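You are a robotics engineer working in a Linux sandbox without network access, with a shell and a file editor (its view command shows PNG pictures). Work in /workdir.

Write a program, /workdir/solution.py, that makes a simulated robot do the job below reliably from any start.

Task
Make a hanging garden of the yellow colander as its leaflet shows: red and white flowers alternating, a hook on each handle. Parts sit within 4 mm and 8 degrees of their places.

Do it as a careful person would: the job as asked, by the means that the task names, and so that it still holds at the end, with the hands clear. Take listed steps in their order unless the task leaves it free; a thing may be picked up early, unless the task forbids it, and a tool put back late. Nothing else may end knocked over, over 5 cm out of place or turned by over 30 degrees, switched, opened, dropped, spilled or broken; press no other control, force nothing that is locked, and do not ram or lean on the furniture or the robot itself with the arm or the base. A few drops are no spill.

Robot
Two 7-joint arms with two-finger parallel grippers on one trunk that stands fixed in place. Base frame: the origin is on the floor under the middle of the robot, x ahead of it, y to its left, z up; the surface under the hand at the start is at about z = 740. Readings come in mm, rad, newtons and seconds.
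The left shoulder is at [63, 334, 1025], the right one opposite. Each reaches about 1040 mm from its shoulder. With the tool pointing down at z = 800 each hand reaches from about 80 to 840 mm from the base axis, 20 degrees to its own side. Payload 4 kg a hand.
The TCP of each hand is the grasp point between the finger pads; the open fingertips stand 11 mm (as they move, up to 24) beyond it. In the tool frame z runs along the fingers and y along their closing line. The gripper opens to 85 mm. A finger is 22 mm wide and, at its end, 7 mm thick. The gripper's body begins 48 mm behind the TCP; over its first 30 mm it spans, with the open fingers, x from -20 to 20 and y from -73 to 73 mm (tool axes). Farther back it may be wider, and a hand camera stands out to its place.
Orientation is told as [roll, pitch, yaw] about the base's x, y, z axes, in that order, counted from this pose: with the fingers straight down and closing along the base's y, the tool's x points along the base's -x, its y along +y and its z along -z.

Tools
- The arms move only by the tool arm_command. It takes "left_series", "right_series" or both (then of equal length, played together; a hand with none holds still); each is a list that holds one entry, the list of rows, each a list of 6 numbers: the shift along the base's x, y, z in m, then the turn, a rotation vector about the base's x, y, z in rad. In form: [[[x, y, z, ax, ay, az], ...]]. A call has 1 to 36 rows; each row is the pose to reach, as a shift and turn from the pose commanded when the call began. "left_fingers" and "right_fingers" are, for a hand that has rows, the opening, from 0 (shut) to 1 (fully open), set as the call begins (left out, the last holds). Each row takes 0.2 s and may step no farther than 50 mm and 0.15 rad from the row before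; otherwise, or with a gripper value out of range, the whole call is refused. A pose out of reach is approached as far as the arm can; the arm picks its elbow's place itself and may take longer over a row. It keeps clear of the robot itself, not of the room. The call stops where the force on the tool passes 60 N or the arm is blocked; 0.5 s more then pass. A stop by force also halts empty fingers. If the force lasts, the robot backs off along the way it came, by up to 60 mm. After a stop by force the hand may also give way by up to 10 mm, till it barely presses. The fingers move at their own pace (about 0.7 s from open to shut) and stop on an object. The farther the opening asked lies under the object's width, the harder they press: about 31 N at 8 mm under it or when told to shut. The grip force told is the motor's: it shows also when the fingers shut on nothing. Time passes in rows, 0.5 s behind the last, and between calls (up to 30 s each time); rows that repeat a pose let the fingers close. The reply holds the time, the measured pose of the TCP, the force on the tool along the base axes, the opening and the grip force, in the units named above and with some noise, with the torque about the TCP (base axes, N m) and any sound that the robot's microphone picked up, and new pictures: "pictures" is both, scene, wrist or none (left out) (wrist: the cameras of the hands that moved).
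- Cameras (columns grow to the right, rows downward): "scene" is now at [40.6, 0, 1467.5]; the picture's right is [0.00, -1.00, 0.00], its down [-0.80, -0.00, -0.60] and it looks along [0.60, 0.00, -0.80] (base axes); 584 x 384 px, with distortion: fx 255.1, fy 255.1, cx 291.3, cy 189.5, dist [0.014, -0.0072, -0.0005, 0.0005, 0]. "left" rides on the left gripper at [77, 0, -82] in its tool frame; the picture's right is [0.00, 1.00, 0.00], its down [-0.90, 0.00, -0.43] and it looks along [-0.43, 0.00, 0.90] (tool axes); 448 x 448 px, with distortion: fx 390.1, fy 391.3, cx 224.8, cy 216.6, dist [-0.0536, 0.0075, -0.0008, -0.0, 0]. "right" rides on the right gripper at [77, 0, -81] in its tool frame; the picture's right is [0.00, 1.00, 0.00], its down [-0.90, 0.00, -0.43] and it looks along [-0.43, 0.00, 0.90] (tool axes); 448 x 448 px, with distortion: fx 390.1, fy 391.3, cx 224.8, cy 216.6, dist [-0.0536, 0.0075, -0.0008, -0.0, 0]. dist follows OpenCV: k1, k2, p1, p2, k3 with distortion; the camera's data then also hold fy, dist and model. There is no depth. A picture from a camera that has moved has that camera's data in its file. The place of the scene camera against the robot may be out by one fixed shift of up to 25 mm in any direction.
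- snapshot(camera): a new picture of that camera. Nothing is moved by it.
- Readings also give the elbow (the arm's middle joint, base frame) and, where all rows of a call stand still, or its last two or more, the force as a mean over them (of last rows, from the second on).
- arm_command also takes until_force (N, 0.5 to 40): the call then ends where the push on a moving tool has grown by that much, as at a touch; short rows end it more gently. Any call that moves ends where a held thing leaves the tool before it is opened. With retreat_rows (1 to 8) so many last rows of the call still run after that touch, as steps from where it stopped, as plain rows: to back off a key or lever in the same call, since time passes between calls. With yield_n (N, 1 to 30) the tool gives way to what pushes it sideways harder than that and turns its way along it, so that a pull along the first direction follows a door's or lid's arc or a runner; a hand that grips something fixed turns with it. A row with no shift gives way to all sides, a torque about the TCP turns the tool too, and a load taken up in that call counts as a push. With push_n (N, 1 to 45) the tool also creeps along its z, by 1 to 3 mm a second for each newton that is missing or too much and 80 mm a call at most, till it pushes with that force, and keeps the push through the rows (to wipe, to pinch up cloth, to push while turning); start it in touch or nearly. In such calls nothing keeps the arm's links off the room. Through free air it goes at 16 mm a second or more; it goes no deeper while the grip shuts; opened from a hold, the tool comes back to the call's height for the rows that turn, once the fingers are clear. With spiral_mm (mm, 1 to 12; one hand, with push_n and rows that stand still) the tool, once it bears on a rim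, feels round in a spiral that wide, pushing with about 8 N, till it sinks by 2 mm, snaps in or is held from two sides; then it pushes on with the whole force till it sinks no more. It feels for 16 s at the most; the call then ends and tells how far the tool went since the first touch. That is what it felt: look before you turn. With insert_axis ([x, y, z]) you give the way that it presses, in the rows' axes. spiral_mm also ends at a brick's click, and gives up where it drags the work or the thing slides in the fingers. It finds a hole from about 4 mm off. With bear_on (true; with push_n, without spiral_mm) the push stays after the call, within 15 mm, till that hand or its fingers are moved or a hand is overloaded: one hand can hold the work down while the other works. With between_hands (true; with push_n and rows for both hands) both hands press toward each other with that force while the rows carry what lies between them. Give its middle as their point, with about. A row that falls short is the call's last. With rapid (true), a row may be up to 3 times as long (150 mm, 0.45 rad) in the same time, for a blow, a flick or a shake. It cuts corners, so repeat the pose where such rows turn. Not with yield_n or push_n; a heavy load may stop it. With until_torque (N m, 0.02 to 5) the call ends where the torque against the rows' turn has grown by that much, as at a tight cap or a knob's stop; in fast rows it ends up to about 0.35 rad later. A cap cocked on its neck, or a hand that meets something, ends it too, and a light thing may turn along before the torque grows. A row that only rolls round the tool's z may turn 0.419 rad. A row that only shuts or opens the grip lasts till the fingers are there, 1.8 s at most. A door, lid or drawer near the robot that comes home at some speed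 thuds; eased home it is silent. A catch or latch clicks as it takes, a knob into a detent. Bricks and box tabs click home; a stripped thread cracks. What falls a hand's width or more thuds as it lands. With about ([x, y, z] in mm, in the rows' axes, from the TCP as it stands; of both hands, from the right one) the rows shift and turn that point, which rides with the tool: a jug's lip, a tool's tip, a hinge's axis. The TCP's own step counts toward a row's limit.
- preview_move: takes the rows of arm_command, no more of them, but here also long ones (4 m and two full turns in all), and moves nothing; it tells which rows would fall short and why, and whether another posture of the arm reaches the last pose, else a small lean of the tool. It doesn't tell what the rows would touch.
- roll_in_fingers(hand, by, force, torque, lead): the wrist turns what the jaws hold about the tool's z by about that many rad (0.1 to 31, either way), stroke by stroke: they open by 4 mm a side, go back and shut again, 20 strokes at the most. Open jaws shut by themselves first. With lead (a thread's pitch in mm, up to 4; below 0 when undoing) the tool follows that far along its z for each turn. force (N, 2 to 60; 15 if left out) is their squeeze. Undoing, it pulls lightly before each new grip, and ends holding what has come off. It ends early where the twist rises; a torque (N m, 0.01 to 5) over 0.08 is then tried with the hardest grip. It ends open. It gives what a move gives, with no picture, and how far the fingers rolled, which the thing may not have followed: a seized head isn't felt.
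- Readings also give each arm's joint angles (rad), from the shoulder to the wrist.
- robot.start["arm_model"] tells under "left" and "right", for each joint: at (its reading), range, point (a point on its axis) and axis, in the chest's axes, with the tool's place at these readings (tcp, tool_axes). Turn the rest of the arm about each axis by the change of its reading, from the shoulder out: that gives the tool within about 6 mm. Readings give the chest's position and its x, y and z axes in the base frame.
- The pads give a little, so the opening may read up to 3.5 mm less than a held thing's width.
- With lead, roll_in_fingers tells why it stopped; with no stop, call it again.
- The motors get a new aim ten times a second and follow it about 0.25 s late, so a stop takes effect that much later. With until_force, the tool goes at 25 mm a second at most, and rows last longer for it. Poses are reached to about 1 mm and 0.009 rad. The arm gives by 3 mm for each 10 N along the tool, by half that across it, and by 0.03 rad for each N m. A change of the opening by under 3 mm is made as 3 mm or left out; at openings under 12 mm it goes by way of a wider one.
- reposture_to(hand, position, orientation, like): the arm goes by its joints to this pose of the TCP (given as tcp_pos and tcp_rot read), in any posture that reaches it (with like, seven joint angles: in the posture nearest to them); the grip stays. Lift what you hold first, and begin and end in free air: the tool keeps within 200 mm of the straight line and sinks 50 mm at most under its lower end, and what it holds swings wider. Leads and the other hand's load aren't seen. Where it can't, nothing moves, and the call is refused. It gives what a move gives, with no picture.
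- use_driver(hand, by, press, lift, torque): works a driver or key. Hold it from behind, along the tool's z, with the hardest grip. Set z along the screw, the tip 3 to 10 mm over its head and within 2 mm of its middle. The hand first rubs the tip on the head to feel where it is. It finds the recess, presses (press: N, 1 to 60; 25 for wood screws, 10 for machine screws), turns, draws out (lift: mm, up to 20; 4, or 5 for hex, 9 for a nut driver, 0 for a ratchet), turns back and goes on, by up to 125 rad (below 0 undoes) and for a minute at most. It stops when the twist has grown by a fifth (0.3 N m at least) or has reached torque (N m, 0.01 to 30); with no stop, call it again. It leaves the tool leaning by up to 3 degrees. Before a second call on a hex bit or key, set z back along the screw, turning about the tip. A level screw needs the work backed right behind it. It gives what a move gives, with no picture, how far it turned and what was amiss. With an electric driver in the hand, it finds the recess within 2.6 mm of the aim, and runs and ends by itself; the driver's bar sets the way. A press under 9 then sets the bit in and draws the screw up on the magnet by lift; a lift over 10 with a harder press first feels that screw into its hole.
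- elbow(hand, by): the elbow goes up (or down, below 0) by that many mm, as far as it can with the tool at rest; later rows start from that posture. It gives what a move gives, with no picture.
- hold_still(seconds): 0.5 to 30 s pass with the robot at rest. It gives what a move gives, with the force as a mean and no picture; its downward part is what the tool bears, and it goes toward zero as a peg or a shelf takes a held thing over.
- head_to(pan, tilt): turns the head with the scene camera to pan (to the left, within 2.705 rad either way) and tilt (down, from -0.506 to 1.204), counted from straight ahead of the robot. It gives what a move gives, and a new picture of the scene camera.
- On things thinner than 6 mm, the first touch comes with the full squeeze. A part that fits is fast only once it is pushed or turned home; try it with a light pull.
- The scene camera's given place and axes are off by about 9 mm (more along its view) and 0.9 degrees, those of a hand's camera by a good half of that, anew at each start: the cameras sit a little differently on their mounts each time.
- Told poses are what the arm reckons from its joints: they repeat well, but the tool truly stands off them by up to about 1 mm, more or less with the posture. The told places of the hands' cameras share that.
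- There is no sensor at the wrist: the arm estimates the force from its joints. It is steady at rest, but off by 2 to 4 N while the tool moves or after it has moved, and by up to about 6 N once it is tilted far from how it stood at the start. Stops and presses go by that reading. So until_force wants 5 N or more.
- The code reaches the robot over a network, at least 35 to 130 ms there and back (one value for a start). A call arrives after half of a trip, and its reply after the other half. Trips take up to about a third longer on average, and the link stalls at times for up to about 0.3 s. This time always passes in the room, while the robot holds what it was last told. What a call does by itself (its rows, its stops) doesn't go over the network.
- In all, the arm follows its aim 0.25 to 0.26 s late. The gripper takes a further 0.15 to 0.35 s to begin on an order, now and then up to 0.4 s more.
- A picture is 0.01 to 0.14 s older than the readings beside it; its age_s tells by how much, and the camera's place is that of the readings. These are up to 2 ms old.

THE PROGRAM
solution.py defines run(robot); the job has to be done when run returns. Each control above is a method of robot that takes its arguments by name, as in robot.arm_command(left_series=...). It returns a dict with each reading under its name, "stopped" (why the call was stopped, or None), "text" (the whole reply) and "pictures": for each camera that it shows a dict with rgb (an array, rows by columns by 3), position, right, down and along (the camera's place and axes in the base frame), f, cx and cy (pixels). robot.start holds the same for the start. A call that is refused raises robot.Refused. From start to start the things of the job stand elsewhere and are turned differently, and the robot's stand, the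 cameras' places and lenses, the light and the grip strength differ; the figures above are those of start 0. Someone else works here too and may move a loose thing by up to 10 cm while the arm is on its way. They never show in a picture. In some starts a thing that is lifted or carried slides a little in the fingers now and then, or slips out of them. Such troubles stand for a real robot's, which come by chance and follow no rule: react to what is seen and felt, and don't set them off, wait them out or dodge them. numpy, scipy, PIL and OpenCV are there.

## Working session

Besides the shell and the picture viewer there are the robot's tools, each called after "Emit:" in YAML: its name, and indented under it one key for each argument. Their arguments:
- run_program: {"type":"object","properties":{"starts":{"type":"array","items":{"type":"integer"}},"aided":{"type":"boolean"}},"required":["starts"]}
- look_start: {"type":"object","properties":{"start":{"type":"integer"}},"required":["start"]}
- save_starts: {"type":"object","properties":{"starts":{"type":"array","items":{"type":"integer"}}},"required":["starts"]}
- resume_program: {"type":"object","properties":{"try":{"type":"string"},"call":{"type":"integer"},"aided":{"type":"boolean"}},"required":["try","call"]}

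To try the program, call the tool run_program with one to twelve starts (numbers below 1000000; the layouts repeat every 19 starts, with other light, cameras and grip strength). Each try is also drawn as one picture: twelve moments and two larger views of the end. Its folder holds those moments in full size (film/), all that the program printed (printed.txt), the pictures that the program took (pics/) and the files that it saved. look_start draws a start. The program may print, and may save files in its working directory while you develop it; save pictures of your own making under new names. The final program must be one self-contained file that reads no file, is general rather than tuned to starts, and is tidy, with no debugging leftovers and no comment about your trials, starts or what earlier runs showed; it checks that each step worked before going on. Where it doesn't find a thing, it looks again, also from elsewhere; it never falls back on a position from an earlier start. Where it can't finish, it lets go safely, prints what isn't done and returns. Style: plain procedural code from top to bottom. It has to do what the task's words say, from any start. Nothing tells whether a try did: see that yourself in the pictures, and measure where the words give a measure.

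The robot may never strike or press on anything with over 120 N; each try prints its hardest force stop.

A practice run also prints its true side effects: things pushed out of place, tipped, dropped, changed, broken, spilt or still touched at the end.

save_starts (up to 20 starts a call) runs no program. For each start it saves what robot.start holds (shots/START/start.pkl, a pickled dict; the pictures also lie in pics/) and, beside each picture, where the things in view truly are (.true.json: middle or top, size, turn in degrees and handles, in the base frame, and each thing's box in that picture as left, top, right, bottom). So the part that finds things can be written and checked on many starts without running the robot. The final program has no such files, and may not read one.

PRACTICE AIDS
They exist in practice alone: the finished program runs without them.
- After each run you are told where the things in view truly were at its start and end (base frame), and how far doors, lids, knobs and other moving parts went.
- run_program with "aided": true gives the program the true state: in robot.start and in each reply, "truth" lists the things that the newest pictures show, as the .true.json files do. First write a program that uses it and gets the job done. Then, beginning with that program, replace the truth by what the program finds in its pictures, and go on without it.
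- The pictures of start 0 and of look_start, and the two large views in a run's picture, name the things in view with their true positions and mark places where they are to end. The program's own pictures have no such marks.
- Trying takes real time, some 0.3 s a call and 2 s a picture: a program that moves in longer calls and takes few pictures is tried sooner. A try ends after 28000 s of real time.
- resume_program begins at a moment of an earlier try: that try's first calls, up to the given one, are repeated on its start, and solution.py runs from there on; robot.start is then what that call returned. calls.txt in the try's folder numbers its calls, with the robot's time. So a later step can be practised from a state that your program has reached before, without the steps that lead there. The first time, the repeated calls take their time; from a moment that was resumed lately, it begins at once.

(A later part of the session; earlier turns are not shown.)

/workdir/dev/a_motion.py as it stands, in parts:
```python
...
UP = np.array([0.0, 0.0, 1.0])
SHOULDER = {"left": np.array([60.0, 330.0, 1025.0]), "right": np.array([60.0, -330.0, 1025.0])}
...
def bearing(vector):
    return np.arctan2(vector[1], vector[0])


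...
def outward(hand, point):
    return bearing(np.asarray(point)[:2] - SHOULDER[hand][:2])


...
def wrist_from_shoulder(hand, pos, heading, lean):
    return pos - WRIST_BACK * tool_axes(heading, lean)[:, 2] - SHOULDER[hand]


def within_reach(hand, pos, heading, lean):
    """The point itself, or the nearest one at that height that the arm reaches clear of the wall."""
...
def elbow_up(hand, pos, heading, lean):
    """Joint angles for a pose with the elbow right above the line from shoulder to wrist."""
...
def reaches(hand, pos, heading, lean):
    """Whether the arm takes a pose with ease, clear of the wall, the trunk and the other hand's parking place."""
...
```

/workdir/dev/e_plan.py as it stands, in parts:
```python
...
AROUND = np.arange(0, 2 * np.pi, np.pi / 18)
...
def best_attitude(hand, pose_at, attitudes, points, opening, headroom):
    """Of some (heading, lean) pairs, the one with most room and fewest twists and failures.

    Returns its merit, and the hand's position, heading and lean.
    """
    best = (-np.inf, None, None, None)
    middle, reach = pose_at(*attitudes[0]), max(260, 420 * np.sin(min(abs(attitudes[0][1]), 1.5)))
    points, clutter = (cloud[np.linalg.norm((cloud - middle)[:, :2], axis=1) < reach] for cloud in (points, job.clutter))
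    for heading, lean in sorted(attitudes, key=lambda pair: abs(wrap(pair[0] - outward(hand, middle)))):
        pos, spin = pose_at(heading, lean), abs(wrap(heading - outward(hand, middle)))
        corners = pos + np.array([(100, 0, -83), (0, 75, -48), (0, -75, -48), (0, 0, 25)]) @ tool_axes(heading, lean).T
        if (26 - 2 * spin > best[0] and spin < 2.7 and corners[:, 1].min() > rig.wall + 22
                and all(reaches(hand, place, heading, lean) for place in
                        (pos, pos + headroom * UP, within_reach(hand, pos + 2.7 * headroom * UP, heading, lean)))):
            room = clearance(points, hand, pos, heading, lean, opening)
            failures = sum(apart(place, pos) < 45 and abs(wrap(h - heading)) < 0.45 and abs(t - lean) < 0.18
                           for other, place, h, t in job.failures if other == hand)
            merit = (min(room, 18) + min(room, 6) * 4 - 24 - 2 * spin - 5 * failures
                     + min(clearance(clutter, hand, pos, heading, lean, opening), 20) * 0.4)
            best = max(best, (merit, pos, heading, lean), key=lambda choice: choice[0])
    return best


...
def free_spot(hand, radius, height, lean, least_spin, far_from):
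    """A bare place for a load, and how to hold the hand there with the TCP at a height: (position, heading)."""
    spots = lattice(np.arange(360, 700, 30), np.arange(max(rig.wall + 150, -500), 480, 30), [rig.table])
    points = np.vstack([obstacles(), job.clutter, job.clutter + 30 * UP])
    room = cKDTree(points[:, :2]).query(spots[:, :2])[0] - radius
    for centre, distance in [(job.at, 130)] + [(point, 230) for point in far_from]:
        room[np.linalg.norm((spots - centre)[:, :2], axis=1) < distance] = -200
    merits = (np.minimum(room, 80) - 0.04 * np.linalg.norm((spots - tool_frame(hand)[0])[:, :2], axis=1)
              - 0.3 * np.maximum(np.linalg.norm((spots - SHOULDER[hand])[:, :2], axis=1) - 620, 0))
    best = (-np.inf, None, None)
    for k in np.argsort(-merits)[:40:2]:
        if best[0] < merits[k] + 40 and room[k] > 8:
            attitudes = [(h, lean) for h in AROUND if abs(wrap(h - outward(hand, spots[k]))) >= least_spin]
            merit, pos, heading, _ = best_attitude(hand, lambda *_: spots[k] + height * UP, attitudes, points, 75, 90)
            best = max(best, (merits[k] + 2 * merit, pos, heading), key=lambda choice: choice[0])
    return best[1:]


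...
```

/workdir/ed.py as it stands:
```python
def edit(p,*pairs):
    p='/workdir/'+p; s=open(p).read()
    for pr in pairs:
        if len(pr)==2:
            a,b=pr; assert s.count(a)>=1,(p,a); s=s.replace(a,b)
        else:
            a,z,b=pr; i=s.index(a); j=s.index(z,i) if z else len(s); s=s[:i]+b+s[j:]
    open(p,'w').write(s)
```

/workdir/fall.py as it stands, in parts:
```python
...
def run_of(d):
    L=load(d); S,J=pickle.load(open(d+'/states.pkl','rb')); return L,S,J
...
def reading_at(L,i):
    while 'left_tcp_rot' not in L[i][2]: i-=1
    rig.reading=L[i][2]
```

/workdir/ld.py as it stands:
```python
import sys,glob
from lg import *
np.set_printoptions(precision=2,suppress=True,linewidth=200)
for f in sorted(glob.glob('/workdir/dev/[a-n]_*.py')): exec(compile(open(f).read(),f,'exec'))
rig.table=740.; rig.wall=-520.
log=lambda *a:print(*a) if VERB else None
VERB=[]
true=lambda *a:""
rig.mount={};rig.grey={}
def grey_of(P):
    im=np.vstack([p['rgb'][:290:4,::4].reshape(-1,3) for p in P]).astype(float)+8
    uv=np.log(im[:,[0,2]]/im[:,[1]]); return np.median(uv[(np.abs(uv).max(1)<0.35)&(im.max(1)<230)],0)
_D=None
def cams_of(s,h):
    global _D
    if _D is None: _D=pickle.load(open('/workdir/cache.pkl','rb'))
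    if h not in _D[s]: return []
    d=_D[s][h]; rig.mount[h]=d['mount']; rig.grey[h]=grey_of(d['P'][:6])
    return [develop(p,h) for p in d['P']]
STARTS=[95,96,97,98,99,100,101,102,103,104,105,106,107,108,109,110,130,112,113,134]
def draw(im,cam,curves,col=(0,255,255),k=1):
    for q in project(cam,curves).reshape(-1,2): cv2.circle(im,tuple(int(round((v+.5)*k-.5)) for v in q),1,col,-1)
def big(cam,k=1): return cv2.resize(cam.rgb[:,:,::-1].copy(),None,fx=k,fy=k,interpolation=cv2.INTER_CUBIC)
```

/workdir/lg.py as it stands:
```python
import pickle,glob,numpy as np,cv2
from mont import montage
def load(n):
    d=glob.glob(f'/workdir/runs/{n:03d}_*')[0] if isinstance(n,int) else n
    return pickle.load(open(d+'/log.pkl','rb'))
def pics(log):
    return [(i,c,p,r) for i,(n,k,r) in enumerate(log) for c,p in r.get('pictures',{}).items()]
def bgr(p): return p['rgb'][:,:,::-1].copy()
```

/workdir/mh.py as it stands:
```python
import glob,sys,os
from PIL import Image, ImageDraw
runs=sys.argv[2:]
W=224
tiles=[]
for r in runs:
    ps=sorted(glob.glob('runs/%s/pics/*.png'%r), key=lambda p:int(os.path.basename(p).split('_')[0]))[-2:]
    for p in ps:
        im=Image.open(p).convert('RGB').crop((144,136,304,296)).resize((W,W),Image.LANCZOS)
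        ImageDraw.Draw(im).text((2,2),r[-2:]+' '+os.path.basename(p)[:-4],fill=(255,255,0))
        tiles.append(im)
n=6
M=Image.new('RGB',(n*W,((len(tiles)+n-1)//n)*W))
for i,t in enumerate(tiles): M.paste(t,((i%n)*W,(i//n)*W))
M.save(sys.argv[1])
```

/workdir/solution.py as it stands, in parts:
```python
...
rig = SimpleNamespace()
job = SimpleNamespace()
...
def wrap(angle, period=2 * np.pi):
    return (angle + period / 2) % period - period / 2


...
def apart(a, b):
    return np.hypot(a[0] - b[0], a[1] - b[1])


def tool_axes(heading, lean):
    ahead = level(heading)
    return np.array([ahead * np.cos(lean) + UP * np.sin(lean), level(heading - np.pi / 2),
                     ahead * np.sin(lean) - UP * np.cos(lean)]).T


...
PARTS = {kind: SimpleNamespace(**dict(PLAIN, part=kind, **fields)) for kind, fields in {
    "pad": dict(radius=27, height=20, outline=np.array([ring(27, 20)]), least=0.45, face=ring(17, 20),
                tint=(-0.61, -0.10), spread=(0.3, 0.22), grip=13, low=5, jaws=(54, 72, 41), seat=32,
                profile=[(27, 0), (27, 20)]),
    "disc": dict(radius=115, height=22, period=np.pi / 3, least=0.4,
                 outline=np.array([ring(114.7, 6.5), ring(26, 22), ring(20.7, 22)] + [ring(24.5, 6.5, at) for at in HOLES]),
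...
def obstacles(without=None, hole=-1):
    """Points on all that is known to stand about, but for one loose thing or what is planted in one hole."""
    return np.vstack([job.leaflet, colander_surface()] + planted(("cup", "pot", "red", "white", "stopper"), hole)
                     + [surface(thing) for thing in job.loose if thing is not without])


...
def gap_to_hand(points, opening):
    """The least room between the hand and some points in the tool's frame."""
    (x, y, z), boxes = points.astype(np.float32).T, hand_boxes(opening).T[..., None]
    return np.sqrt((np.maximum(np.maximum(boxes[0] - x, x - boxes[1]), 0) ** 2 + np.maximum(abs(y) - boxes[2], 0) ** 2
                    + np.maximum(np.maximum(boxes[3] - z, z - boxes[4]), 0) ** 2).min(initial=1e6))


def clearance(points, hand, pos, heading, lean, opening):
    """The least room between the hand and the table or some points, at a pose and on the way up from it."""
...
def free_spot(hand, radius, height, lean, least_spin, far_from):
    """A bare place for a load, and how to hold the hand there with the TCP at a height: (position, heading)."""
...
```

View /tmp/a.png

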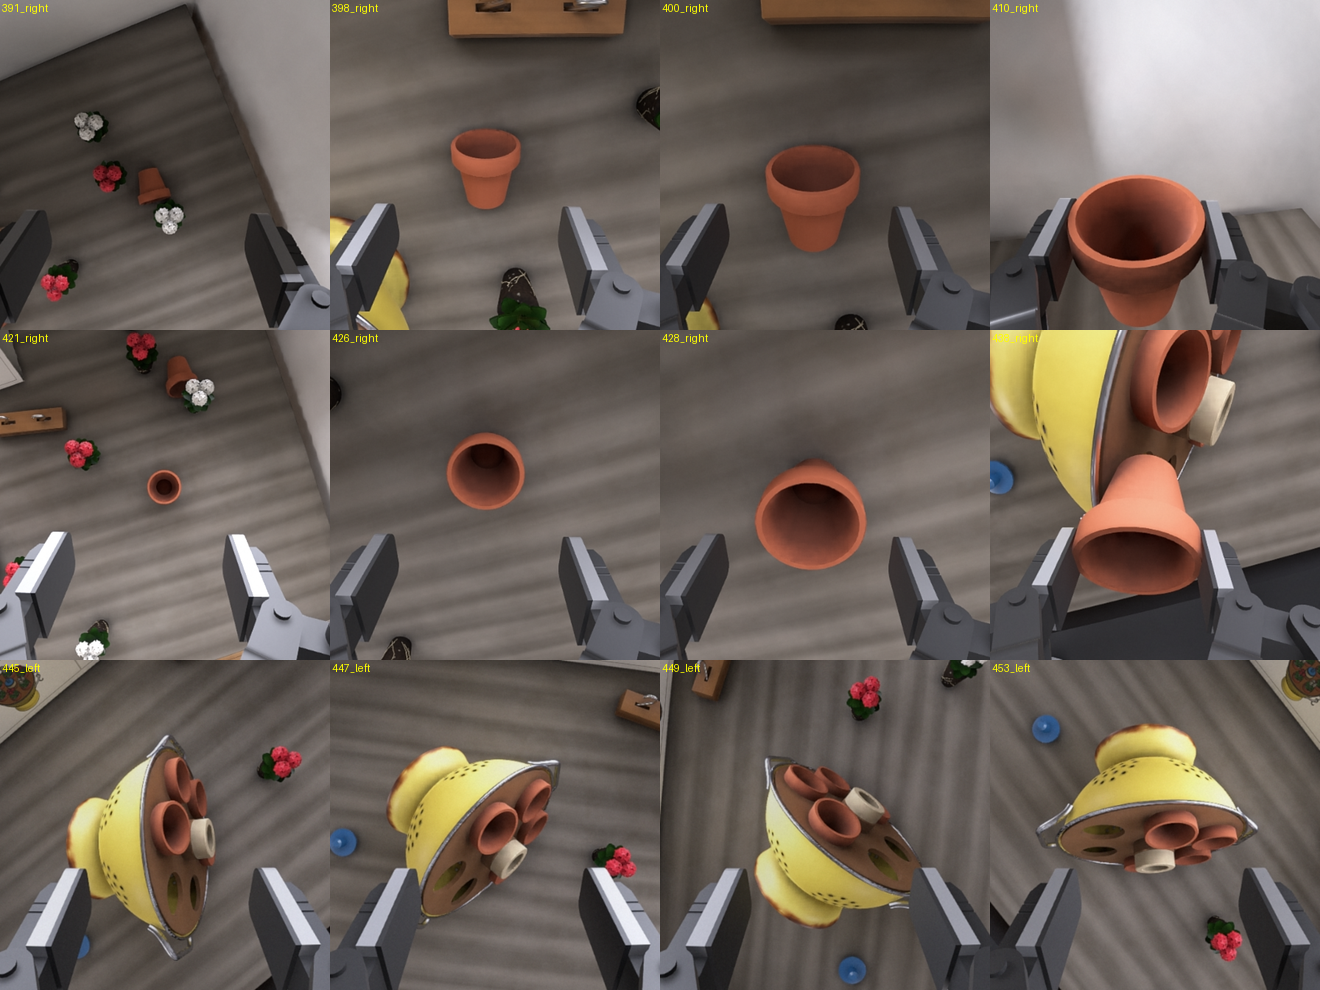

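```bash
cd /workdir; cat dev/a_motion.py; cat build.sh bx.sh; ls shots | head -50 | tr '\n' ' '; cat > /tmp/u.py <<E
import json,numpy as np
def un(i,u,v,z):
    d=json.load(open('runs/066_start143/pics/%s.json'%i))
    r,dn,al=[np.array(d[k]) for k in ('right','down','along')]
    ray=al+r*(u-d['cx'])/d['f']+dn*(v-d['cy'])/d['f']
    p=np.array(d['position']); return p+ray*(z-p[2])/ray[2]
print(un('387_right',255,171,740+150))
print(un('398_right',100,370,742), un('398_right',30,300,742), un('400_right',70,430,742))
E
python /tmp/u.py
```

```text
"""Build the hanging garden in the yellow colander, in the order of its leaflet.

Lengths are in mm and angles in rad, in the robot's base frame. A hand's attitude is a heading (the
side that its camera is on) and a lean (how far the fingers point that way instead of straight
down), so the closing line is always level.
"""
from contextlib import suppress
from itertools import product
from types import SimpleNamespace

import cv2
import numpy as np
from scipy import ndimage
from scipy.optimize import least_squares
from scipy.spatial import cKDTree
from scipy.spatial.transform import Rotation

UP = np.array([0.0, 0.0, 1.0])
SHOULDER = {"left": np.array([60.0, 330.0, 1025.0]), "right": np.array([60.0, -330.0, 1025.0])}
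OTHER = {"left": "right", "right": "left"}
UPPER_ARM, FOREARM, WRIST_BACK = 420.8, 314.4, 309.5
MIN_REACH, MAX_REACH = 280.0, 724.0
OFF_THE_WALL = 160.0  # The wrist keeps this far from the wall on the right, which carries a rail of pegs.
UNSEEN_WALL = -520.0  # As long as that wall has not been seen, the arms keep in as if it stood this near.
NEAR_EDGE = 230.0  # Nearer to the robot than this, pictures show the floor and not the table.
CAMERA_AT = np.array([77.0, 0.0, -82.0])
CAMERA_ALONG = np.array([-0.43, 0.0, 0.903])
LOOK_DOWN = 0.44

rig = SimpleNamespace()
job = SimpleNamespace()


# ---------------------------------------------------------------- moving the arms

def wrap(angle, period=2 * np.pi):
    return (angle + period / 2) % period - period / 2


def level(angle):
    return np.array([np.cos(angle), np.sin(angle), 0.0])


def bearing(vector):
    return np.arctan2(vector[1], vector[0])


def turn(angle):
    return np.array([level(angle), level(angle + np.pi / 2), UP]).T


def apart(a, b):
    return np.hypot(a[0] - b[0], a[1] - b[1])


def tool_axes(heading, lean):
    ahead = level(heading)
    return np.array([ahead * np.cos(lean) + UP * np.sin(lean), level(heading - np.pi / 2),
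                     ahead * np.sin(lean) - UP * np.cos(lean)]).T


def attitude_of(axes):
    return np.arctan2(axes[0, 1], -axes[1, 1]), np.arctan2(axes[2, 0], -axes[2, 2])


def backed(pose, distance):
    """A hand's pose drawn back along its fingers."""
    return (pose[0] - distance * tool_axes(*pose[1:])[:, 2], *pose[1:])


def outward(hand, point):
    return bearing(np.asarray(point)[:2] - SHOULDER[hand][:2])


def unwound(hand, point, heading):
    """The heading that the wrist reaches without turning the camera past the shoulder."""
    return outward(hand, point) + wrap(heading - outward(hand, point))


def tool_frame(hand):
    axes = Rotation.from_euler("xyz", rig.reading[hand + "_tcp_rot"]).as_matrix() @ np.diag([-1.0, 1.0, -1.0])
    return np.array(rig.reading[hand + "_tcp_pos"], float), axes


def tool_pose(hand):
    pos, axes = tool_frame(hand)
    heading, lean = attitude_of(axes)
    return pos, unwound(hand, pos, heading), lean


def wrist_from_shoulder(hand, pos, heading, lean):
    return pos - WRIST_BACK * tool_axes(heading, lean)[:, 2] - SHOULDER[hand]


def within_reach(hand, pos, heading, lean):
    """The point itself, or the nearest one at that height that the arm reaches clear of the wall."""
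    wrist = wrist_from_shoulder(hand, pos, heading, lean)
    inward = (0.0, max(0.0, rig.wall + OFF_THE_WALL - wrist[1] - SHOULDER[hand][1]), 0.0)
    pos, wrist = pos + inward, wrist + inward
    limits = np.sqrt(np.maximum(np.array([MIN_REACH, MAX_REACH]) ** 2 - wrist[2] ** 2, 1.0))
    return pos + np.append(wrist[:2], 0.0) * (np.clip(1.0, *limits / np.hypot(*wrist[:2])) - 1)


def elbow_up(hand, pos, heading, lean):
    """Joint angles for a pose with the elbow right above the line from shoulder to wrist."""
    wrist = wrist_from_shoulder(hand, pos, heading, lean)
    span = np.linalg.norm(wrist)
    bend = np.arccos(np.clip((span ** 2 - UPPER_ARM ** 2 - FOREARM ** 2) / (2 * UPPER_ARM * FOREARM), -1, 1))
    slant = np.arccos(wrist[2] / span) - np.arctan2(FOREARM * np.sin(bend), UPPER_ARM + FOREARM * np.cos(bend))
    forearm = Rotation.from_euler("ZY", [bearing(wrist), slant + bend]).as_matrix()
    tool = forearm.T @ tool_axes(heading, lean) @ turn(np.pi)
    roll = bearing(tool[:, 2])
    if abs(roll) > np.pi / 2 + 0.8 * np.hypot(*tool[:2, 2]):
        roll = wrap(roll, np.pi)
    tool = turn(-roll) @ tool
    side = np.sign(SHOULDER[hand][1])
    return np.array([-side * bearing(wrist), slant, 0.0, bend, side * roll, np.arctan2(tool[0, 2], tool[2, 2]),
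                     side * np.arctan2(tool[1, 0], tool[1, 1])])


def command(hand, rows, opening=None, **options):
    options[hand + "_series"] = [np.array(rows, float).tolist()]
    if opening is not None:
        options[hand + "_fingers"] = float(np.clip(opening / 85, 0, 1))
    rig.reading = rig.robot.arm_command(**options)
    return rig.reading["stopped"]


def move(hand, pos, heading=None, lean=None, opening=None, step=36.0, settle=1, **options):
    """Go straight to a pose. Returns why the move was stopped, or None."""
    pos0, heading0, lean0 = tool_pose(hand)
    pos = np.asarray(pos, float)
    heading = heading0 if heading is None else unwound(hand, pos, heading)
    lean = lean0 if lean is None else lean
    count = int(np.ceil(max(1, np.linalg.norm(pos - pos0) / step, np.hypot(heading - heading0, lean - lean0) / 0.11)))
    while True:
        way = np.linspace([*pos0, heading0, lean0], [*pos, heading, lean], count + 1)
        detour = np.array([within_reach(hand, pose[:3], *pose[3:]) - pose[:3] for pose in way])
        way[:, :3] += detour - np.linspace(detour[0], detour[-1], count + 1)
        if np.linalg.norm(np.diff(way[:, :3], axis=0), axis=1).max() < 44 or count > 200:
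            break
        count += 2
    way = np.vstack([way[1:]] + [way[-1]] * settle)
    for first in range(0, len(way), 24):
        here, axes = tool_frame(hand)
        rows = np.array([[*(pose[:3] - here) / 1000, *Rotation.from_matrix(tool_axes(*pose[3:]) @ axes.T).as_rotvec()]
                         for pose in way[first:first + 24]])
        catch_up = np.linspace(0, rows[0], int(max(np.linalg.norm(rows[0].reshape(2, 3), axis=1) / (0.048, 0.14))) + 2)[1:-1]
        if command(hand, np.vstack([catch_up, rows]), opening, **options):
            break
    return rig.reading["stopped"]


def move_exactly(hand, pos, heading, lean, **options):
    stopped = move(hand, pos, heading, lean, **options)
    for _ in range(2):
        if not stopped and np.linalg.norm(tool_frame(hand)[0] - pos) > 0.7:
            stopped = move(hand, pos, heading, lean)
    return stopped


def set_fingers(hand, opening):
    """Ask for an opening, and return what it is once the fingers have come to rest."""
    command(hand, np.zeros((5, 6)), opening)
    for _ in range(4):
        before = rig.reading[hand + "_opening"]
        command(hand, np.zeros((1, 6)))
        if abs(rig.reading[hand + "_opening"] - before) < 0.8:
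            break
    return rig.reading[hand + "_opening"]


def rise(hand, height, **options):
    pos, heading, lean = tool_pose(hand)
    if pos[2] < height - 2:
        return move(hand, within_reach(hand, np.array([pos[0], pos[1], height]), heading, lean), **options)
    return None


def back_off(hand, distance):
    pos, axes = tool_frame(hand)
    move(hand, within_reach(hand, pos - distance * axes[:, 2], *attitude_of(axes)), step=15)


def swing(hand, pos, heading, lean):
    """Cross free air by the joints, which keeps the elbow up, in short legs, which keep the way straight."""
    start, goal = np.hstack(tool_pose(hand)), np.hstack([pos, unwound(hand, pos, heading), lean])
    stops = [start, goal]
    if abs(goal - start)[3] > 0.5:
        stops[1:1] = [np.append(stop[:4], np.clip(stop[4], -0.1, 0.4)) for stop in stops if not -0.5 < stop[4] < 0.95]
    legs = [np.linspace(a, b, int(max(np.linalg.norm((b - a)[:3]) / 300, *abs(b - a)[3:] / (2.2, 0.9))) + 2)[1:]
            for a, b in zip(stops, stops[1:])]
    for leg in np.vstack(legs):
        pose = within_reach(hand, leg[:3], *leg[3:]), *leg[3:]
        try:
            rig.reading = rig.robot.reposture_to(hand=hand, position=pose[0].tolist(), like=elbow_up(hand, *pose).tolist(),
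                                                 orientation=[0.0, float(leg[4]), float(wrap(leg[3] + np.pi))])
        except rig.robot.Refused:
            log('REFUSED', hand, pose, rig.reading[hand + "_joint angles"], elbow_up(hand, *pose), __import__('sys').exc_info()[1])  #DEV
            move(hand, *pose)
        if rig.reading["stopped"]:
            return rig.reading["stopped"]
    return None


def travel(hand, pos, heading, lean, height):
    """Go up to a safe height and across to above a point."""
    goal = within_reach(hand, np.array([pos[0], pos[1], max(height, pos[2])]), heading, lean)
    stopped = rise(hand, height, settle=0)
    return stopped if stopped and tool_frame(hand)[0][2] < height - 30 else swing(hand, goal, heading, lean)


def parking(hand):
    return within_reach(hand, np.array([300.0, np.sign(SHOULDER[hand][1]) * 580.0, 1100.0]), 0.0, 0.0)


def reaches(hand, pos, heading, lean):
    """Whether the arm takes a pose with ease, clear of the wall, the trunk and the other hand's parking place."""
    wrist = wrist_from_shoulder(hand, pos, heading, lean)
    x, y, z = wrist + SHOULDER[hand]
    if not (MIN_REACH - 1 < np.linalg.norm(wrist) < MAX_REACH + 1 and y > rig.wall + OFF_THE_WALL - 1
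            and np.hypot(x, y) > (280 if z < 1000 else 200)
            and min(apart(point, parking(OTHER[hand])) for point in (pos, (x, y))) > 200):
        return False
    joints, (low, high) = elbow_up(hand, pos, heading, lean), rig.ranges[hand].T
    return joints[0] < 1.25 and (np.abs(joints - (low + high) / 2) < np.minimum((high - low) / 2 - 0.06, 2.8)).all()


def park(hand):
    if hand in rig.out:
        travel(hand, parking(hand), 0.0, 0.0, rig.table + 300)
        rig.out.remove(hand)


def take_turn(hand):
    """Clear the table for one hand."""
    park(OTHER[hand])
    rig.out.add(hand)


def view(hand, target, distance, spin=0.0, lean=LOOK_DOWN):
    """Take a picture of a point from above with an empty hand."""
    take_turn(hand)
    heading = outward(hand, target) + spin
    pos = target - tool_axes(heading, lean) @ (CAMERA_AT + CAMERA_ALONG * distance)
    pos = within_reach(hand, pos, heading, lean)
    if travel(hand, pos, heading, lean, rig.table + 270) or (pos[2] < rig.table + 270 and move(hand, pos, heading, lean)):
        raise RuntimeError("the %s arm was stopped on its way" % hand)
    return snapshot(hand)
#!/bin/bash
cd /workdir/dev
if [ "$1" = final ]; then cat [a-n]_*.py z_run.py | grep -v '#DEV' > ../solution.py; else cat [a-n]_*.py z_run.py rec.py > ../solution.py; fi
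cd ..; python -m py_compile solution.py; wc -l solution.py
#!/bin/bash
cd /workdir/dev; cat [a-n]_*.py ../exp/$1.py rec.py > ../solution.py; cd ..; python -m py_compile solution.py
0 1 10 11 12 13 14 15 16 17 18 19 2 20 3 35 38 4 5 54 6 7 8 9 [525.93369321 -54.9727392  890.        ]
[ 524.76461757 -125.48130058  742.        ] [593.25960725 -98.16821626 742.        ] [ 530.08500489 -128.63601184  742.        ]
```

```bash
cd /workdir; cat t114.py; cat mkres2.py; cat exp/body.py; cat dev/rec.py; cat dev/z_run.py; ls runs | tr '\n' ' ' | cut -c1-3000
```

```text
from fall import *
import time
L,S,J=run_of('runs/060_start64')
j,r=S[max(S)] if isinstance(S,dict) else S[-1]
vars(job).update(j); vars(rig).update(r)
job.leaflet=J['leaflet']; job.clutter=J['clutter'][:0]
reading_at(L,len(L)-1)
rig.table=740.; rig.wall=-750
job.leaflet=job.leaflet-job.leaflet.mean(0)*(1,1,0)+(860,10,0)
job.at=np.array([559.,18,740]); job.yaw=np.radians(-88); job.skew=0; job.failures=[]
job.done=[('pad',None),('disc',None),('cup',None)]+[('pot',k) for k in range(5)]
def T(kind,x,y,yaw=0): return SimpleNamespace(kind=kind,at=np.array([x,y,740.]),yaw=yaw,score=1)
print([k for k in PARTS])
base=[T('white',686,-425),T('red',356,-323),T('white',493,-325),T('red',747,-12),T('block',748,-278,1.3)]
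for yaw in (0.3,0.3+np.pi):
  kind=[k for k,s in PARTS.items() if s.fallen and s.part=='pot'][0]
  pot=T(kind,528,-120,yaw); body=surface(pot)
  for extra in ([T('red',524,-229)],[]):
    job.loose=base+extra+[pot]
    t=time.time(); p=plan_righting(pot); job.loose=base+extra
    f=plan_fetch(body,740.); s=plan_sweep(body.mean(0))
    print(kind,round(yaw,2),len(extra),'right',p and round(p.take_merit,1),'fetch',f and (round(f.merit,1),f.hand,np.round(f.pose[1:],2)),'sweep',s and s[0],round(time.time()-t,1))
# builds exp/e7.py: resume from snapshots given as run:call ; body in exp/body.py
import sys,glob,pickle,base64,zlib
from fall import *
ST={}
for a in sys.argv[1:]:
    d,i=a.split(':'); i=int(i); L,S,J=run_of('runs/'+d)
    j,r=S[i]; j=dict(j,leaflet=J['leaflet'].astype(np.float32),clutter=J['clutter'])
    reading_at(L,i); ST[rig.reading['time_s']]=(j,r)
b=base64.b64encode(zlib.compress(pickle.dumps(ST))).decode()
open('exp/e7.py','w').write('''
def run(robot):
    import pickle,base64,zlib
    ST=pickle.loads(zlib.decompress(base64.b64decode("%s")))
    rig.reading=robot.hold_still(seconds=0.5)
    J,R=ST[min(ST,key=lambda t:abs(t-rig.reading["time_s"]))]
    vars(job).update(J); vars(rig).update(R)
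    rig.robot=robot
    body()
    park("left"); park("right")
'''%b+open('exp/body.py').read())
print(sorted(ST))
def body():
    hole=min(range(6),key=lambda k:apart(seat_of('pot',k),(524,-49)))
    job.done=[('pad',None),('disc',None),('cup',None)]+[('pot',k) for k in range(6) if k!=hole]
    job.failures=[]; job.load=None
    rise('right',rig.table+300); set_fingers('right',85)
    try: put_in('pot',hole); log('X done')
    except RuntimeError as e: log('X FAILED',e)


# ---- development recorder
import pickle as _pk, traceback as _tb, copy as _cp
_LOG=[]
def _fmt(v):
    if isinstance(v,(float,np.floating)): return '%.2f'%v
    if isinstance(v,np.ndarray): return '['+' '.join('%.1f'%x for x in v.ravel())+']'
    if isinstance(v,(list,tuple)): return '('+', '.join(_fmt(x) for x in v)+')'
    if isinstance(v,SimpleNamespace): return _fmt([(k,x) for k,x in vars(v).items()])
    return str(v)
def log(*a): _LOG.append('%d '%(len(REC.log)-1)+' '.join(_fmt(x) for x in a))
_NAMES={'pad':'drain pad','disc':'cork','cup':'watering cup','pot':'little clay pot','stopper':'stopper','red':'red fl','white':'white fl','hook':'steel hook','colander':'colander'}
def true(kind,foot,fresh=False):
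    T=[r['truth'] for n,k,r in REC.log if r.get('truth')]
    if not T: return ''
    T=[t for t in T[-1] if _NAMES[kind] in t['name']]
    if not T: return 'T none'
    t=min(T,key=lambda t:np.linalg.norm(np.array(t['centre'])-foot-[0,0,t['size'][2]/2]))
    if fresh: return 'C%s tilt %d'%(_fmt(np.array(t['centre'])-foot-PARTS[kind].height/2*UP),t['tilt'])
    return 'T%s yaw %.0f tilt %d'%(_fmt(np.array([*t['centre'][:2],t['foot_top_z'][0]])-foot),t['yaw'],t['tilt'])
class _Rec:
    def __init__(s,robot):
        s._r=robot; s.start=robot.start; s.Refused=robot.Refused; s.log=[('start',{},robot.start)]; s.states={}
    def __getattr__(s,n):
        f=getattr(s._r,n)
        def g(**k):
            r=f(**k); s.log.append((n,k,r))
            if r.get('stopped') and not k.get('until_force'): log('STOP',n,r['stopped'])
            if n=='snapshot': s.states[len(s.log)-1]=_cp.deepcopy(({a:b for a,b in vars(job).items() if a not in('leaflet','clutter')},{a:b for a,b in vars(rig).items() if a not in ('robot','reading')}))
            return r
        return g
_run=run
def run(robot):
    global REC
    REC=_Rec(robot)
    try: _run(REC)
    except Exception: print(_tb.format_exc()[-700:])
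    finally:
        _pk.dump(REC.log,open('log.pkl','wb')); open('log.txt','w').write('\n'.join(_LOG)+'\n')
        _pk.dump((REC.states,vars(job)),open('states.pkl','wb'))


# ---------------------------------------------------------------- the job

def inspect():
    """Look the garden over, and put right what is no longer in its place."""
    cam = refind_colander("right")
    for kind, hole in [step for step in job.done if step[0] in ("red", "white", "stopper")]:
        thing = check_seat(kind, hole, cam)
        if thing is None or thing.error > 2:
            job.done.remove((kind, hole))
            put_in(kind, hole, view_seat(kind, hole, "right"))
    for side in (0, 1):
        if not hook_hangs(side):
            job.hung.remove(side)
            hang_hook(side)


def build_garden():
    measure_colander()
    take_stock()
    holes = sorted(range(6), key=lambda hole: -apart(seat_of("pot", hole), SHOULDER["right"]))
    for kind in ("pad", "disc", "cup"):
        put_in(kind)
    for hole in holes:
        put_in("pot", hole)
    for hole in holes:
        put_in(("red", "white")[hole % 2], hole)
    put_in("stopper")
    for side in (0, 1):
        hang_hook(side)
    inspect()


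def run(robot):
    rig.robot, rig.reading, rig.out = robot, robot.start, {"left", "right"}
    rig.table, rig.wall = 740.0, UNSEEN_WALL
    rig.ranges = {hand: np.array(robot.start["arm_model"][hand]["range"]) for hand in SHOULDER}
    rig.mount = {hand: np.zeros(6) for hand in SHOULDER}
    rig.grey = {hand: np.zeros(2) for hand in SHOULDER}
    job.loose, job.done, job.hung, job.failures, job.swept = [], [], [], [], []
    job.skew, job.load, job.block = 0.0, None, None
    try:
        build_garden()
    except Exception as trouble:
        print("Stopped:", trouble)
        log(_tb.format_exc())  #DEV
        if job.load:
            with suppress(RuntimeError, robot.Refused):
                lay_down(np.clip(tool_pose(job.load.hand)[2], 0.0, 0.9), 100)
    park("left")
    park("right")
    placed = [kind for kind, _ in job.done] + ["hook"] * len(job.hung)
    lacking = ["%d %s" % (count - placed.count(kind), kind) for kind, count in dict(NEEDED, block=0, hook=2).items()
               if placed.count(kind) < count]
    print("Not in place: " + ", ".join(lacking) if lacking else "The hanging garden is finished.")
002_start1 003_start0 004_start3 005_start0 006_start0 007_start0 008_start0 010_start16 010_start21 011_start100 011_start101 011_start102 011_start103 011_start104 011_start95 011_start96 011_start97 011_start98 011_start99 012_start111 012_start115 013_start105 013_start106 013_start107 013_start108 013_start109 013_start110 013_start112 013_start113 013_start130 013_start134 014_start0 014_start2 015_start1 015_start10 015_start11 015_start12 015_start13 015_start3 015_start4 015_start5 015_start6 015_start7 015_start8 015_start9 016_start6 016_start7 017_start4 017_start6 017_start7 018_start14 018_start17 018_start6 018_start8 019_start16 020_start0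 020_start1 020_start13 020_start15 020_start16 020_start17 020_start18 020_start8 021_start16 022_start16 023_start16 024_start0 025_start16 026_start16 026_start4 027_start16 028_start2 028_start3 028_start4 028_start5 028_start6 028_start7 029_start0 030_start10 030_start11 030_start12 030_start2 030_start3 030_start4 030_start5 030_start9 031_start11 032_start11 033_start19 033_start20 033_start27 033_start32 033_start33 033_start34 033_start35 033_start36 033_start37 034_start40 034_start41 034_start42 034_start43 034_start44 034_start45 034_start46 034_start47 034_start48 034_start73 035_start1 035_start2 035_start3 035_start5 035_start7 035_start9 036_start1 036_start2 036_start3 036_start5 036_start7 036_start9 037_start49 037_start50 037_start51 037_start52 037_start53 037_start55 037_start56 037_start57 037_start58 037_start59 037_start60 037_start61 038_start59 039_start61 040_start42 041_start27 042_start61 043_start61 044_start61 045_start61 046_start62 046_start63 046_start64 046_start65 046_start66 046_start67 046_start68 046_start69 046_start70 046_start71 046_start72 046_start74 047_start61 048_start72 049_start73 050_start65 051_start75 051_start76 051_start77 051_start78 051_start79 051_start80 051_start81 051_start82 051_start83 051_start84 051_start85 051_start86 052_start80 053_start80 054_start80 055_start64 056_start64 057_start80 058_start80 059_start64 060_start64 061_start114 061_start116 061_start117 061_start118 061_start87 061_start88 061_start89 061_start90 061_start91 061_start92 061_start93 061_start94 062_start114 063_start114 064_start119 064_start120 064_start121 064_start122 064_start123 064_start124 064_start125 064_start126 064_start127 064_start128 064_start129 064_start131 065_start119 065_start120 065_start123 065_start124 066_start132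 066_start133 066_start135 066_start136 066_start137 066_start138 066_start139 066_start140 066_start141 066_start142 066_start143 066_start147 
```

```bash
cd /workdir; python mh.py /tmp/h.png 066_start132 066_start133 066_start135 066_start136 066_start137 066_start138 066_start139 066_start140 066_start141 066_start142 066_start147; for s in 132 133 135 136 137 138 139 140 141 142 147; do echo $s $(tail -1 runs/066_start$s/calls.txt) $(cat runs/066_start$s/printed.txt); done
```

```text
132 695 1138.8 s reposture_to The hanging garden is finished.
133 663 1069.0 s reposture_to The hanging garden is finished.
135 740 1308.9 s reposture_to The hanging garden is finished.
136 657 1033.3 s reposture_to The hanging garden is finished.
137 652 1061.3 s reposture_to The hanging garden is finished.
138 656 1099.5 s reposture_to The hanging garden is finished.
139 663 1092.4 s reposture_to The hanging garden is finished.
140 662 1117.5 s reposture_to The hanging garden is finished.
141 743 1216.4 s reposture_to The hanging garden is finished.
142 654 1060.5 s reposture_to The hanging garden is finished.
147 691 1165.1 s reposture_to The hanging garden is finished.
```

View /tmp/h.png

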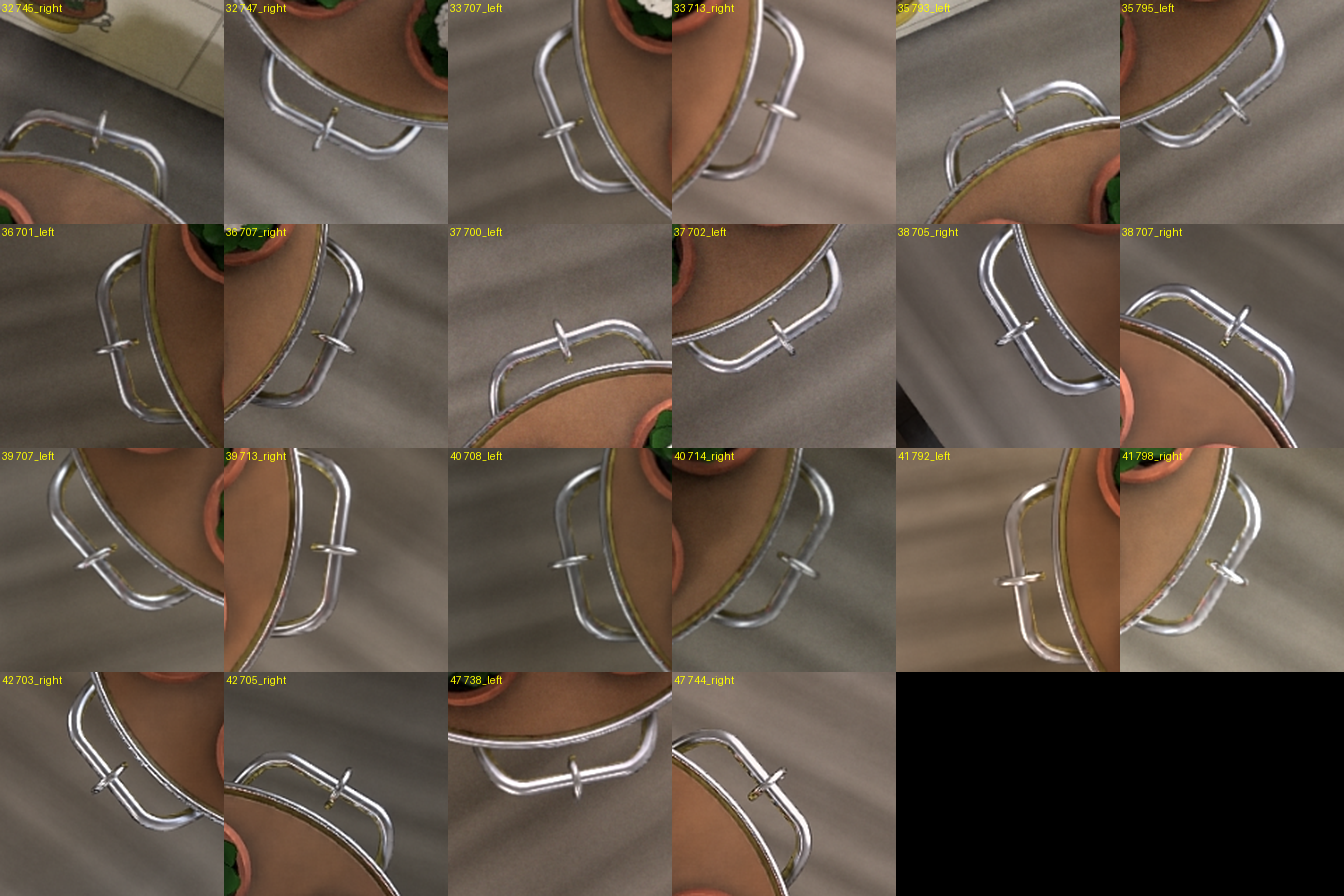

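```bash
cd /workdir; ls runs/051_start86 runs/046_start67 runs/034_start48; cat fall.py | head -40; grep -n "best_attitude\|merit_of\|reaches(" dev/*.py | cut -c1-170
```

```text
runs/034_start48:
calls.txt
film
film.png
log.pkl
log.txt
pics
printed.txt
solution.py
states.pkl

runs/046_start67:
calls.txt
film
film.png
log.pkl
log.txt
pics
printed.txt
solution.py
states.pkl

runs/051_start86:
calls.txt
film
film.png
pics
printed.txt
solution.py
from ld import *
import re,pickle,os
def cam_at(L,S,i):
    r=L[i][2]; h,p=list(r['pictures'].items())[0]
    st=S[i][1]; rig.mount=st['mount']; rig.grey=st['grey']; rig.table=st['table']
    return develop(p,h)
def run_of(d):
    L=load(d); S,J=pickle.load(open(d+'/states.pkl','rb')); return L,S,J
def fallen(ds):
    out=[]
    for d in ds:
        L,S,J=run_of(d)
        for l in open(d+'/log.txt'):
            m=re.match(r'(\d+) pic (\S+) \((.*?)\) (\S+) (\S+)',l)
            if m: out.append(SimpleNamespace(d=d[-2:],i=int(m[1]),kind=m[2],c=np.array(m[3].split(','),float),yaw=float(m[4]),tilt=int(m[5]),cam=cam_at(L,S,int(m[1])),truth=L[int(m[1])][2]['truth'],table=rig.table))
    return out
def crop(cam,c,half=65,size=300):
    q=project(cam,c); h=int(390*half/np.linalg.norm(c-cam.at))
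    return cv2.resize(cv2.getRectSubPix(big(cam),(2*h,2*h),tuple(map(float,q))),(size,size),interpolation=cv2.INTER_CUBIC)
def reading_at(L,i):
    while 'left_tcp_rot' not in L[i][2]: i-=1
    rig.reading=L[i][2]
dev/a_motion.py:217:def reaches(hand, pos, heading, lean):
dev/e_plan.py:227:def best_attitude(hand, pose_at, attitudes, points, opening, headroom):
dev/e_plan.py:239:                and all(reaches(hand, place, heading, lean) for place in
dev/e_plan.py:250:def merit_of(hand, pose, points, headroom, opening=22):
dev/e_plan.py:251:    return best_attitude(hand, lambda *_: pose[0], [pose[1:]], points, opening, headroom)[0]
dev/e_plan.py:266:            take = put = best_attitude(hand, lambda h, t: grip_point(shape, thing.at, h, t), [(h, lean) for h in AROUND],
dev/e_plan.py:270:                put = best_attitude(hand, lambda h, t: grip_point(shape, seat, h, t), [(h, lean) for h in headings],
dev/e_plan.py:287:        take = best_attitude(hand, lambda h, t: grip_point(shape, thing.at, h, t), [(h, lean) for h in headings],
dev/e_plan.py:317:                merit, *pose = best_attitude(hand, lambda h, t: spot + (beyond - 22) * tool_axes(h, t)[:, 2], attitudes,
dev/e_plan.py:338:        merit = min(merit_of(hand, pose, points, 0, 0) for pose in way + [backed(way[0], 65)])
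dev/e_plan.py:359:            merit, pos, heading, _ = best_attitude(hand, lambda *_: spots[k] + height * UP, attitudes, points, 75, 90)
dev/f_job.py:354:        choices.append((merit_of(hand, pose, points, 40, 85) - 10 * abs(slant), hand, *pose[1:]))
dev/g_hooks.py:51:                and reaches(hand, *holding(grip, *on_handle(side, 22, 45, tip)))):
dev/g_hooks.py:52:            merit = merit_of(hand, holding(grip, *on_handle(side, tip=tip)), points, 35) - 20 * abs(tip)
dev/g_hooks.py:66:                    merit = merit_of(hand, pose, points, 35, grip.width + 18)
dev/g_hooks.py:111:            choices.append((merit_of(hand, (pos, heading, lean), points, 100, 85) + 20 * lean, hand, heading, lean))
dev/g_hooks.py:211:        if all(merit_of(OTHER[hand], backed(looking, back), points, 0, 85) > 15 for back in (90, 0)):
dev/g_hooks.py:219:                if merit_of(hand, showing, points, 75) > 15:
dev/g_hooks.py:269:            if all(merit_of(hand, backed(pose, back), points, 0) > 19 for hand, pose in poses.items() for back in (70, 0)):
```

```bash
cd /workdir; cat ld.py | head -30; cat > t143.py <<'E'
from fall import *
import time
L,S,J=run_of('runs/046_start67')
j,r=S[max(S)]
vars(job).update(j); vars(rig).update(r)
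job.leaflet=J['leaflet']; job.clutter=J['clutter']
reading_at(L,len(L)-1)
print(job.at, np.degrees(job.yaw), rig.wall, rig.table, len(job.clutter))
job.at=np.array([526.,-55,rig.table]); job.skew=0; job.failures=[]
job.done=[('pad',None),('disc',None),('cup',None)]+[('pot',k) for k in range(4)]
def T(kind,x,y,yaw=0): return SimpleNamespace(kind=kind,at=np.array([x,y,rig.table]),yaw=yaw,score=1)
job.loose=[T('red',757,-543),T('red',631,-400),T('red',481,-244),T('white',661,-606),T('white',331,-315),T('white',830,-530),T('block',730,-290,1.3),T('stopper',462,189),T('pot',714,-596)]
rig.reading=dict(rig.reading,right_tcp_pos=[629,-251,830])
pts=obstacles()
for lean in (1.45,1.35,1.2,1.0,0.7,-0.45):
  for h in (36,42,48):
    t=time.time(); pos,hd=free_spot('right',PARTS['pot'].radius,h,lean,0,())
    if pos is None: print(lean,h,None); continue
    ax=tool_axes(hd,lean)
    print(lean,h,pos.round(),round(wrap(hd),2),'gap',round(float(gap_to_hand((pts-pos)@ax,75))),'room',round(float(clearance(pts,'right',pos,hd,lean,75))),'wrist',round(apart(pos-309*ax[:,2],job.at)),round(time.time()-t,1))
E
./build.sh >/dev/null; python t143.py; cp final_066.py solution.py
```

```text
import sys,glob
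from lg import *
np.set_printoptions(precision=2,suppress=True,linewidth=200)
for f in sorted(glob.glob('/workdir/dev/[a-n]_*.py')): exec(compile(open(f).read(),f,'exec'))
rig.table=740.; rig.wall=-520.
log=lambda *a:print(*a) if VERB else None
VERB=[]
true=lambda *a:""
rig.mount={};rig.grey={}
def grey_of(P):
    im=np.vstack([p['rgb'][:290:4,::4].reshape(-1,3) for p in P]).astype(float)+8
    uv=np.log(im[:,[0,2]]/im[:,[1]]); return np.median(uv[(np.abs(uv).max(1)<0.35)&(im.max(1)<230)],0)
_D=None
def cams_of(s,h):
    global _D
    if _D is None: _D=pickle.load(open('/workdir/cache.pkl','rb'))
    if h not in _D[s]: return []
    d=_D[s][h]; rig.mount[h]=d['mount']; rig.grey[h]=grey_of(d['P'][:6])
    return [develop(p,h) for p in d['P']]
STARTS=[95,96,97,98,99,100,101,102,103,104,105,106,107,108,109,110,130,112,113,134]
def draw(im,cam,curves,col=(0,255,255),k=1):
    for q in project(cam,curves).reshape(-1,2): cv2.circle(im,tuple(int(round((v+.5)*k-.5)) for v in q),1,col,-1)
def big(cam,k=1): return cv2.resize(cam.rgb[:,:,::-1].copy(),None,fx=k,fy=k,interpolation=cv2.INTER_CUBIC)
[524.82 -61.14 739.69] 0.41210712482916084 -791 739.6869181648728 332
1.45 36 [ 600. -260.  776.] 0.35 gap 0 room -2 wrist 377 0.2
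1.45 42 [ 480. -500.  782.] -2.09 gap 6 room 4 wrist 209 0.2
1.45 48 [ 630. -290.  788.] 0.35 gap 4 room 4 wrist 387 0.2
1.35 36 [ 480. -500.  776.] -2.09 gap 6 room 6 wrist 212 0.2
1.35 42 [ 480. -500.  782.] -2.09 gap 6 room 6 wrist 212 0.2
1.35 48 [ 480. -500.  788.] -2.09 gap 6 room 6 wrist 212 0.2
1.2 36 [ 480. -500.  776.] -2.09 gap 6 room 6 wrist 219 0.2
1.2 42 [ 480. -500.  782.] -2.09 gap 6 room 6 wrist 219 0.2
1.2 48 [ 480. -500.  788.] -2.09 gap 6 room 6 wrist 219 0.2
1.0 36 [ 480. -380.  776.] 1.92 gap 37 room 37 wrist 571 0.0
1.0 42 [ 480. -380.  782.] 1.92 gap 37 room 37 wrist 571 0.0
1.0 48 [ 480. -380.  788.] 1.92 gap 37 room 37 wrist 571 0.0
0.7 36 [ 480. -380.  776.] 1.05 gap 64 room 52 wrist 518 0.0
0.7 42 [ 480. -380.  782.] 1.05 gap 64 room 58 wrist 518 0.0
0.7 48 [ 480. -380.  788.] 1.05 gap 64 room 64 wrist 518 0.0
-0.45 36 [ 480. -380.  776.] 0.35 gap 20 room 20 wrist 290 0.0
-0.45 42 [ 480. -380.  782.] 0.35 gap 22 room 22 wrist 290 0.0
-0.45 48 [ 480. -380.  788.] 0.35 gap 24 room 24 wrist 290 0.0
```

```bash
cd /workdir; python - <<'E'
from ed import edit
edit('dev/e_plan.py',
('''def best_attitude(hand, pose_at''','''def gap_to_arm(points, hand, pos, heading, lean):
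    """The least room between some points and the wrist with the near half of the forearm."""
    wrist, joints = wrist_from_shoulder(hand, pos, heading, lean), elbow_up(hand, pos, heading, lean)
    forearm = Rotation.from_euler("ZY", [bearing(wrist), joints[1] + joints[3]]).apply(UP)
    spine = SHOULDER[hand] + wrist + np.vstack([np.outer([30, 60, 90, 120], tool_axes(heading, lean)[:, 2]),
                                                np.outer([0, -40, -80, -120, -160], forearm)])
    return cdist(points, spine).min(initial=1000) - 50


def best_attitude(hand, pose_at'''),
('max(260, 420 * np.sin(min(abs(attitudes[0][1]), 1.5)))','max(260, 480 * np.sin(min(abs(attitudes[0][1]), 1.5)))'),
('''        if (26 - 2 * spin > best[0] and spin < 2.7 and corners[:, 1].min() > rig.wall + 22
                and all(reaches(hand, place, heading, lean) for place in
                        (pos, pos + headroom * UP, within_reach(hand, pos + 2.7 * headroom * UP, heading, lean)))):
''','''        if (26 - 2 * spin > best[0] and spin < 2.7 and corners[:, 1].min() > rig.wall + 22
                and all(reaches(hand, place, heading, lean) for place in
                        (pos, pos + headroom * UP, within_reach(hand, pos + 2.7 * headroom * UP, heading, lean)))
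                and gap_to_arm(points, hand, pos, heading, lean) > 15):
'''),
('''    for k in np.argsort(-merits)[:40:2]:
        if best[0] < merits[k] + 40 and room[k] > 8:
            attitudes = [(h, lean) for h in AROUND if abs(wrap(h - outward(hand, spots[k]))) >= least_spin]
            merit, pos, heading, _ = best_attitude(hand, lambda *_: spots[k] + height * UP, attitudes, points, 75, 90)
            best = max(best, (merits[k] + 2 * merit, pos, heading), key=lambda choice: choice[0])
    return best[1:]
''','''    for k in np.argsort(-merits):
        if best[0] < merits[k] + 40 and room[k] > 8:
            goal = spots[k] + height * UP
            attitudes = [(h, lean) for h in AROUND if abs(wrap(h - outward(hand, goal))) >= least_spin
                         and reaches(hand, goal, h, lean) and gap_to_hand((points - goal) @ tool_axes(h, lean), 75) > 15]
            if attitudes:
                merit, pos, heading, _ = best_attitude(hand, lambda *_: goal, attitudes, points, 75, 90)
                best = max(best, (merits[k] + 2 * merit, pos, heading), key=lambda choice: choice[0])
    return best[1:]
'''))
edit('dev/a_motion.py',('from scipy.spatial.transform','from scipy.spatial.distance import cdist\nfrom scipy.spatial.transform'))
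E
python t143.py
```

```text
[524.82 -61.14 739.69] 0.41210712482916084 -791 739.6869181648728 332
1.45 36 [ 570. -500.  776.] 0.0 gap 46 room -2 wrist 517 1.7
1.45 42 [ 570. -500.  782.] 0.0 gap 46 room 4 wrist 517 0.8
1.45 48 [ 570. -500.  788.] 0.0 gap 46 room 10 wrist 517 0.4
1.35 36 [ 570. -500.  776.] 0.0 gap 46 room 7 wrist 514 0.5
1.35 42 [ 570. -500.  782.] 0.0 gap 46 room 13 wrist 514 0.2
1.35 48 [ 570. -500.  788.] 0.0 gap 46 room 19 wrist 514 0.2
1.2 36 [ 450. -470.  776.] -2.27 gap 19 room 19 wrist 223 0.1
1.2 42 [ 450. -470.  782.] -2.27 gap 19 room 19 wrist 223 0.1
1.2 48 [ 420. -500.  788.] -2.27 gap 22 room 22 wrist 238 0.1
1.0 36 [ 480. -380.  776.] 1.92 gap 37 room 37 wrist 571 0.0
1.0 42 [ 480. -380.  782.] 1.92 gap 37 room 37 wrist 571 0.0
1.0 48 [ 480. -380.  788.] 1.92 gap 37 room 37 wrist 571 0.0
0.7 36 [ 480. -380.  776.] 1.05 gap 64 room 52 wrist 518 0.0
0.7 42 [ 480. -380.  782.] 1.05 gap 64 room 58 wrist 518 0.0
0.7 48 [ 480. -380.  788.] 1.05 gap 64 room 64 wrist 518 0.0
-0.45 36 [ 480. -380.  776.] 0.35 gap 20 room 20 wrist 290 0.0
-0.45 42 [ 480. -380.  782.] 0.35 gap 22 room 22 wrist 290 0.0
-0.45 48 [ 480. -380.  788.] 0.35 gap 24 room 24 wrist 290 0.0
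```

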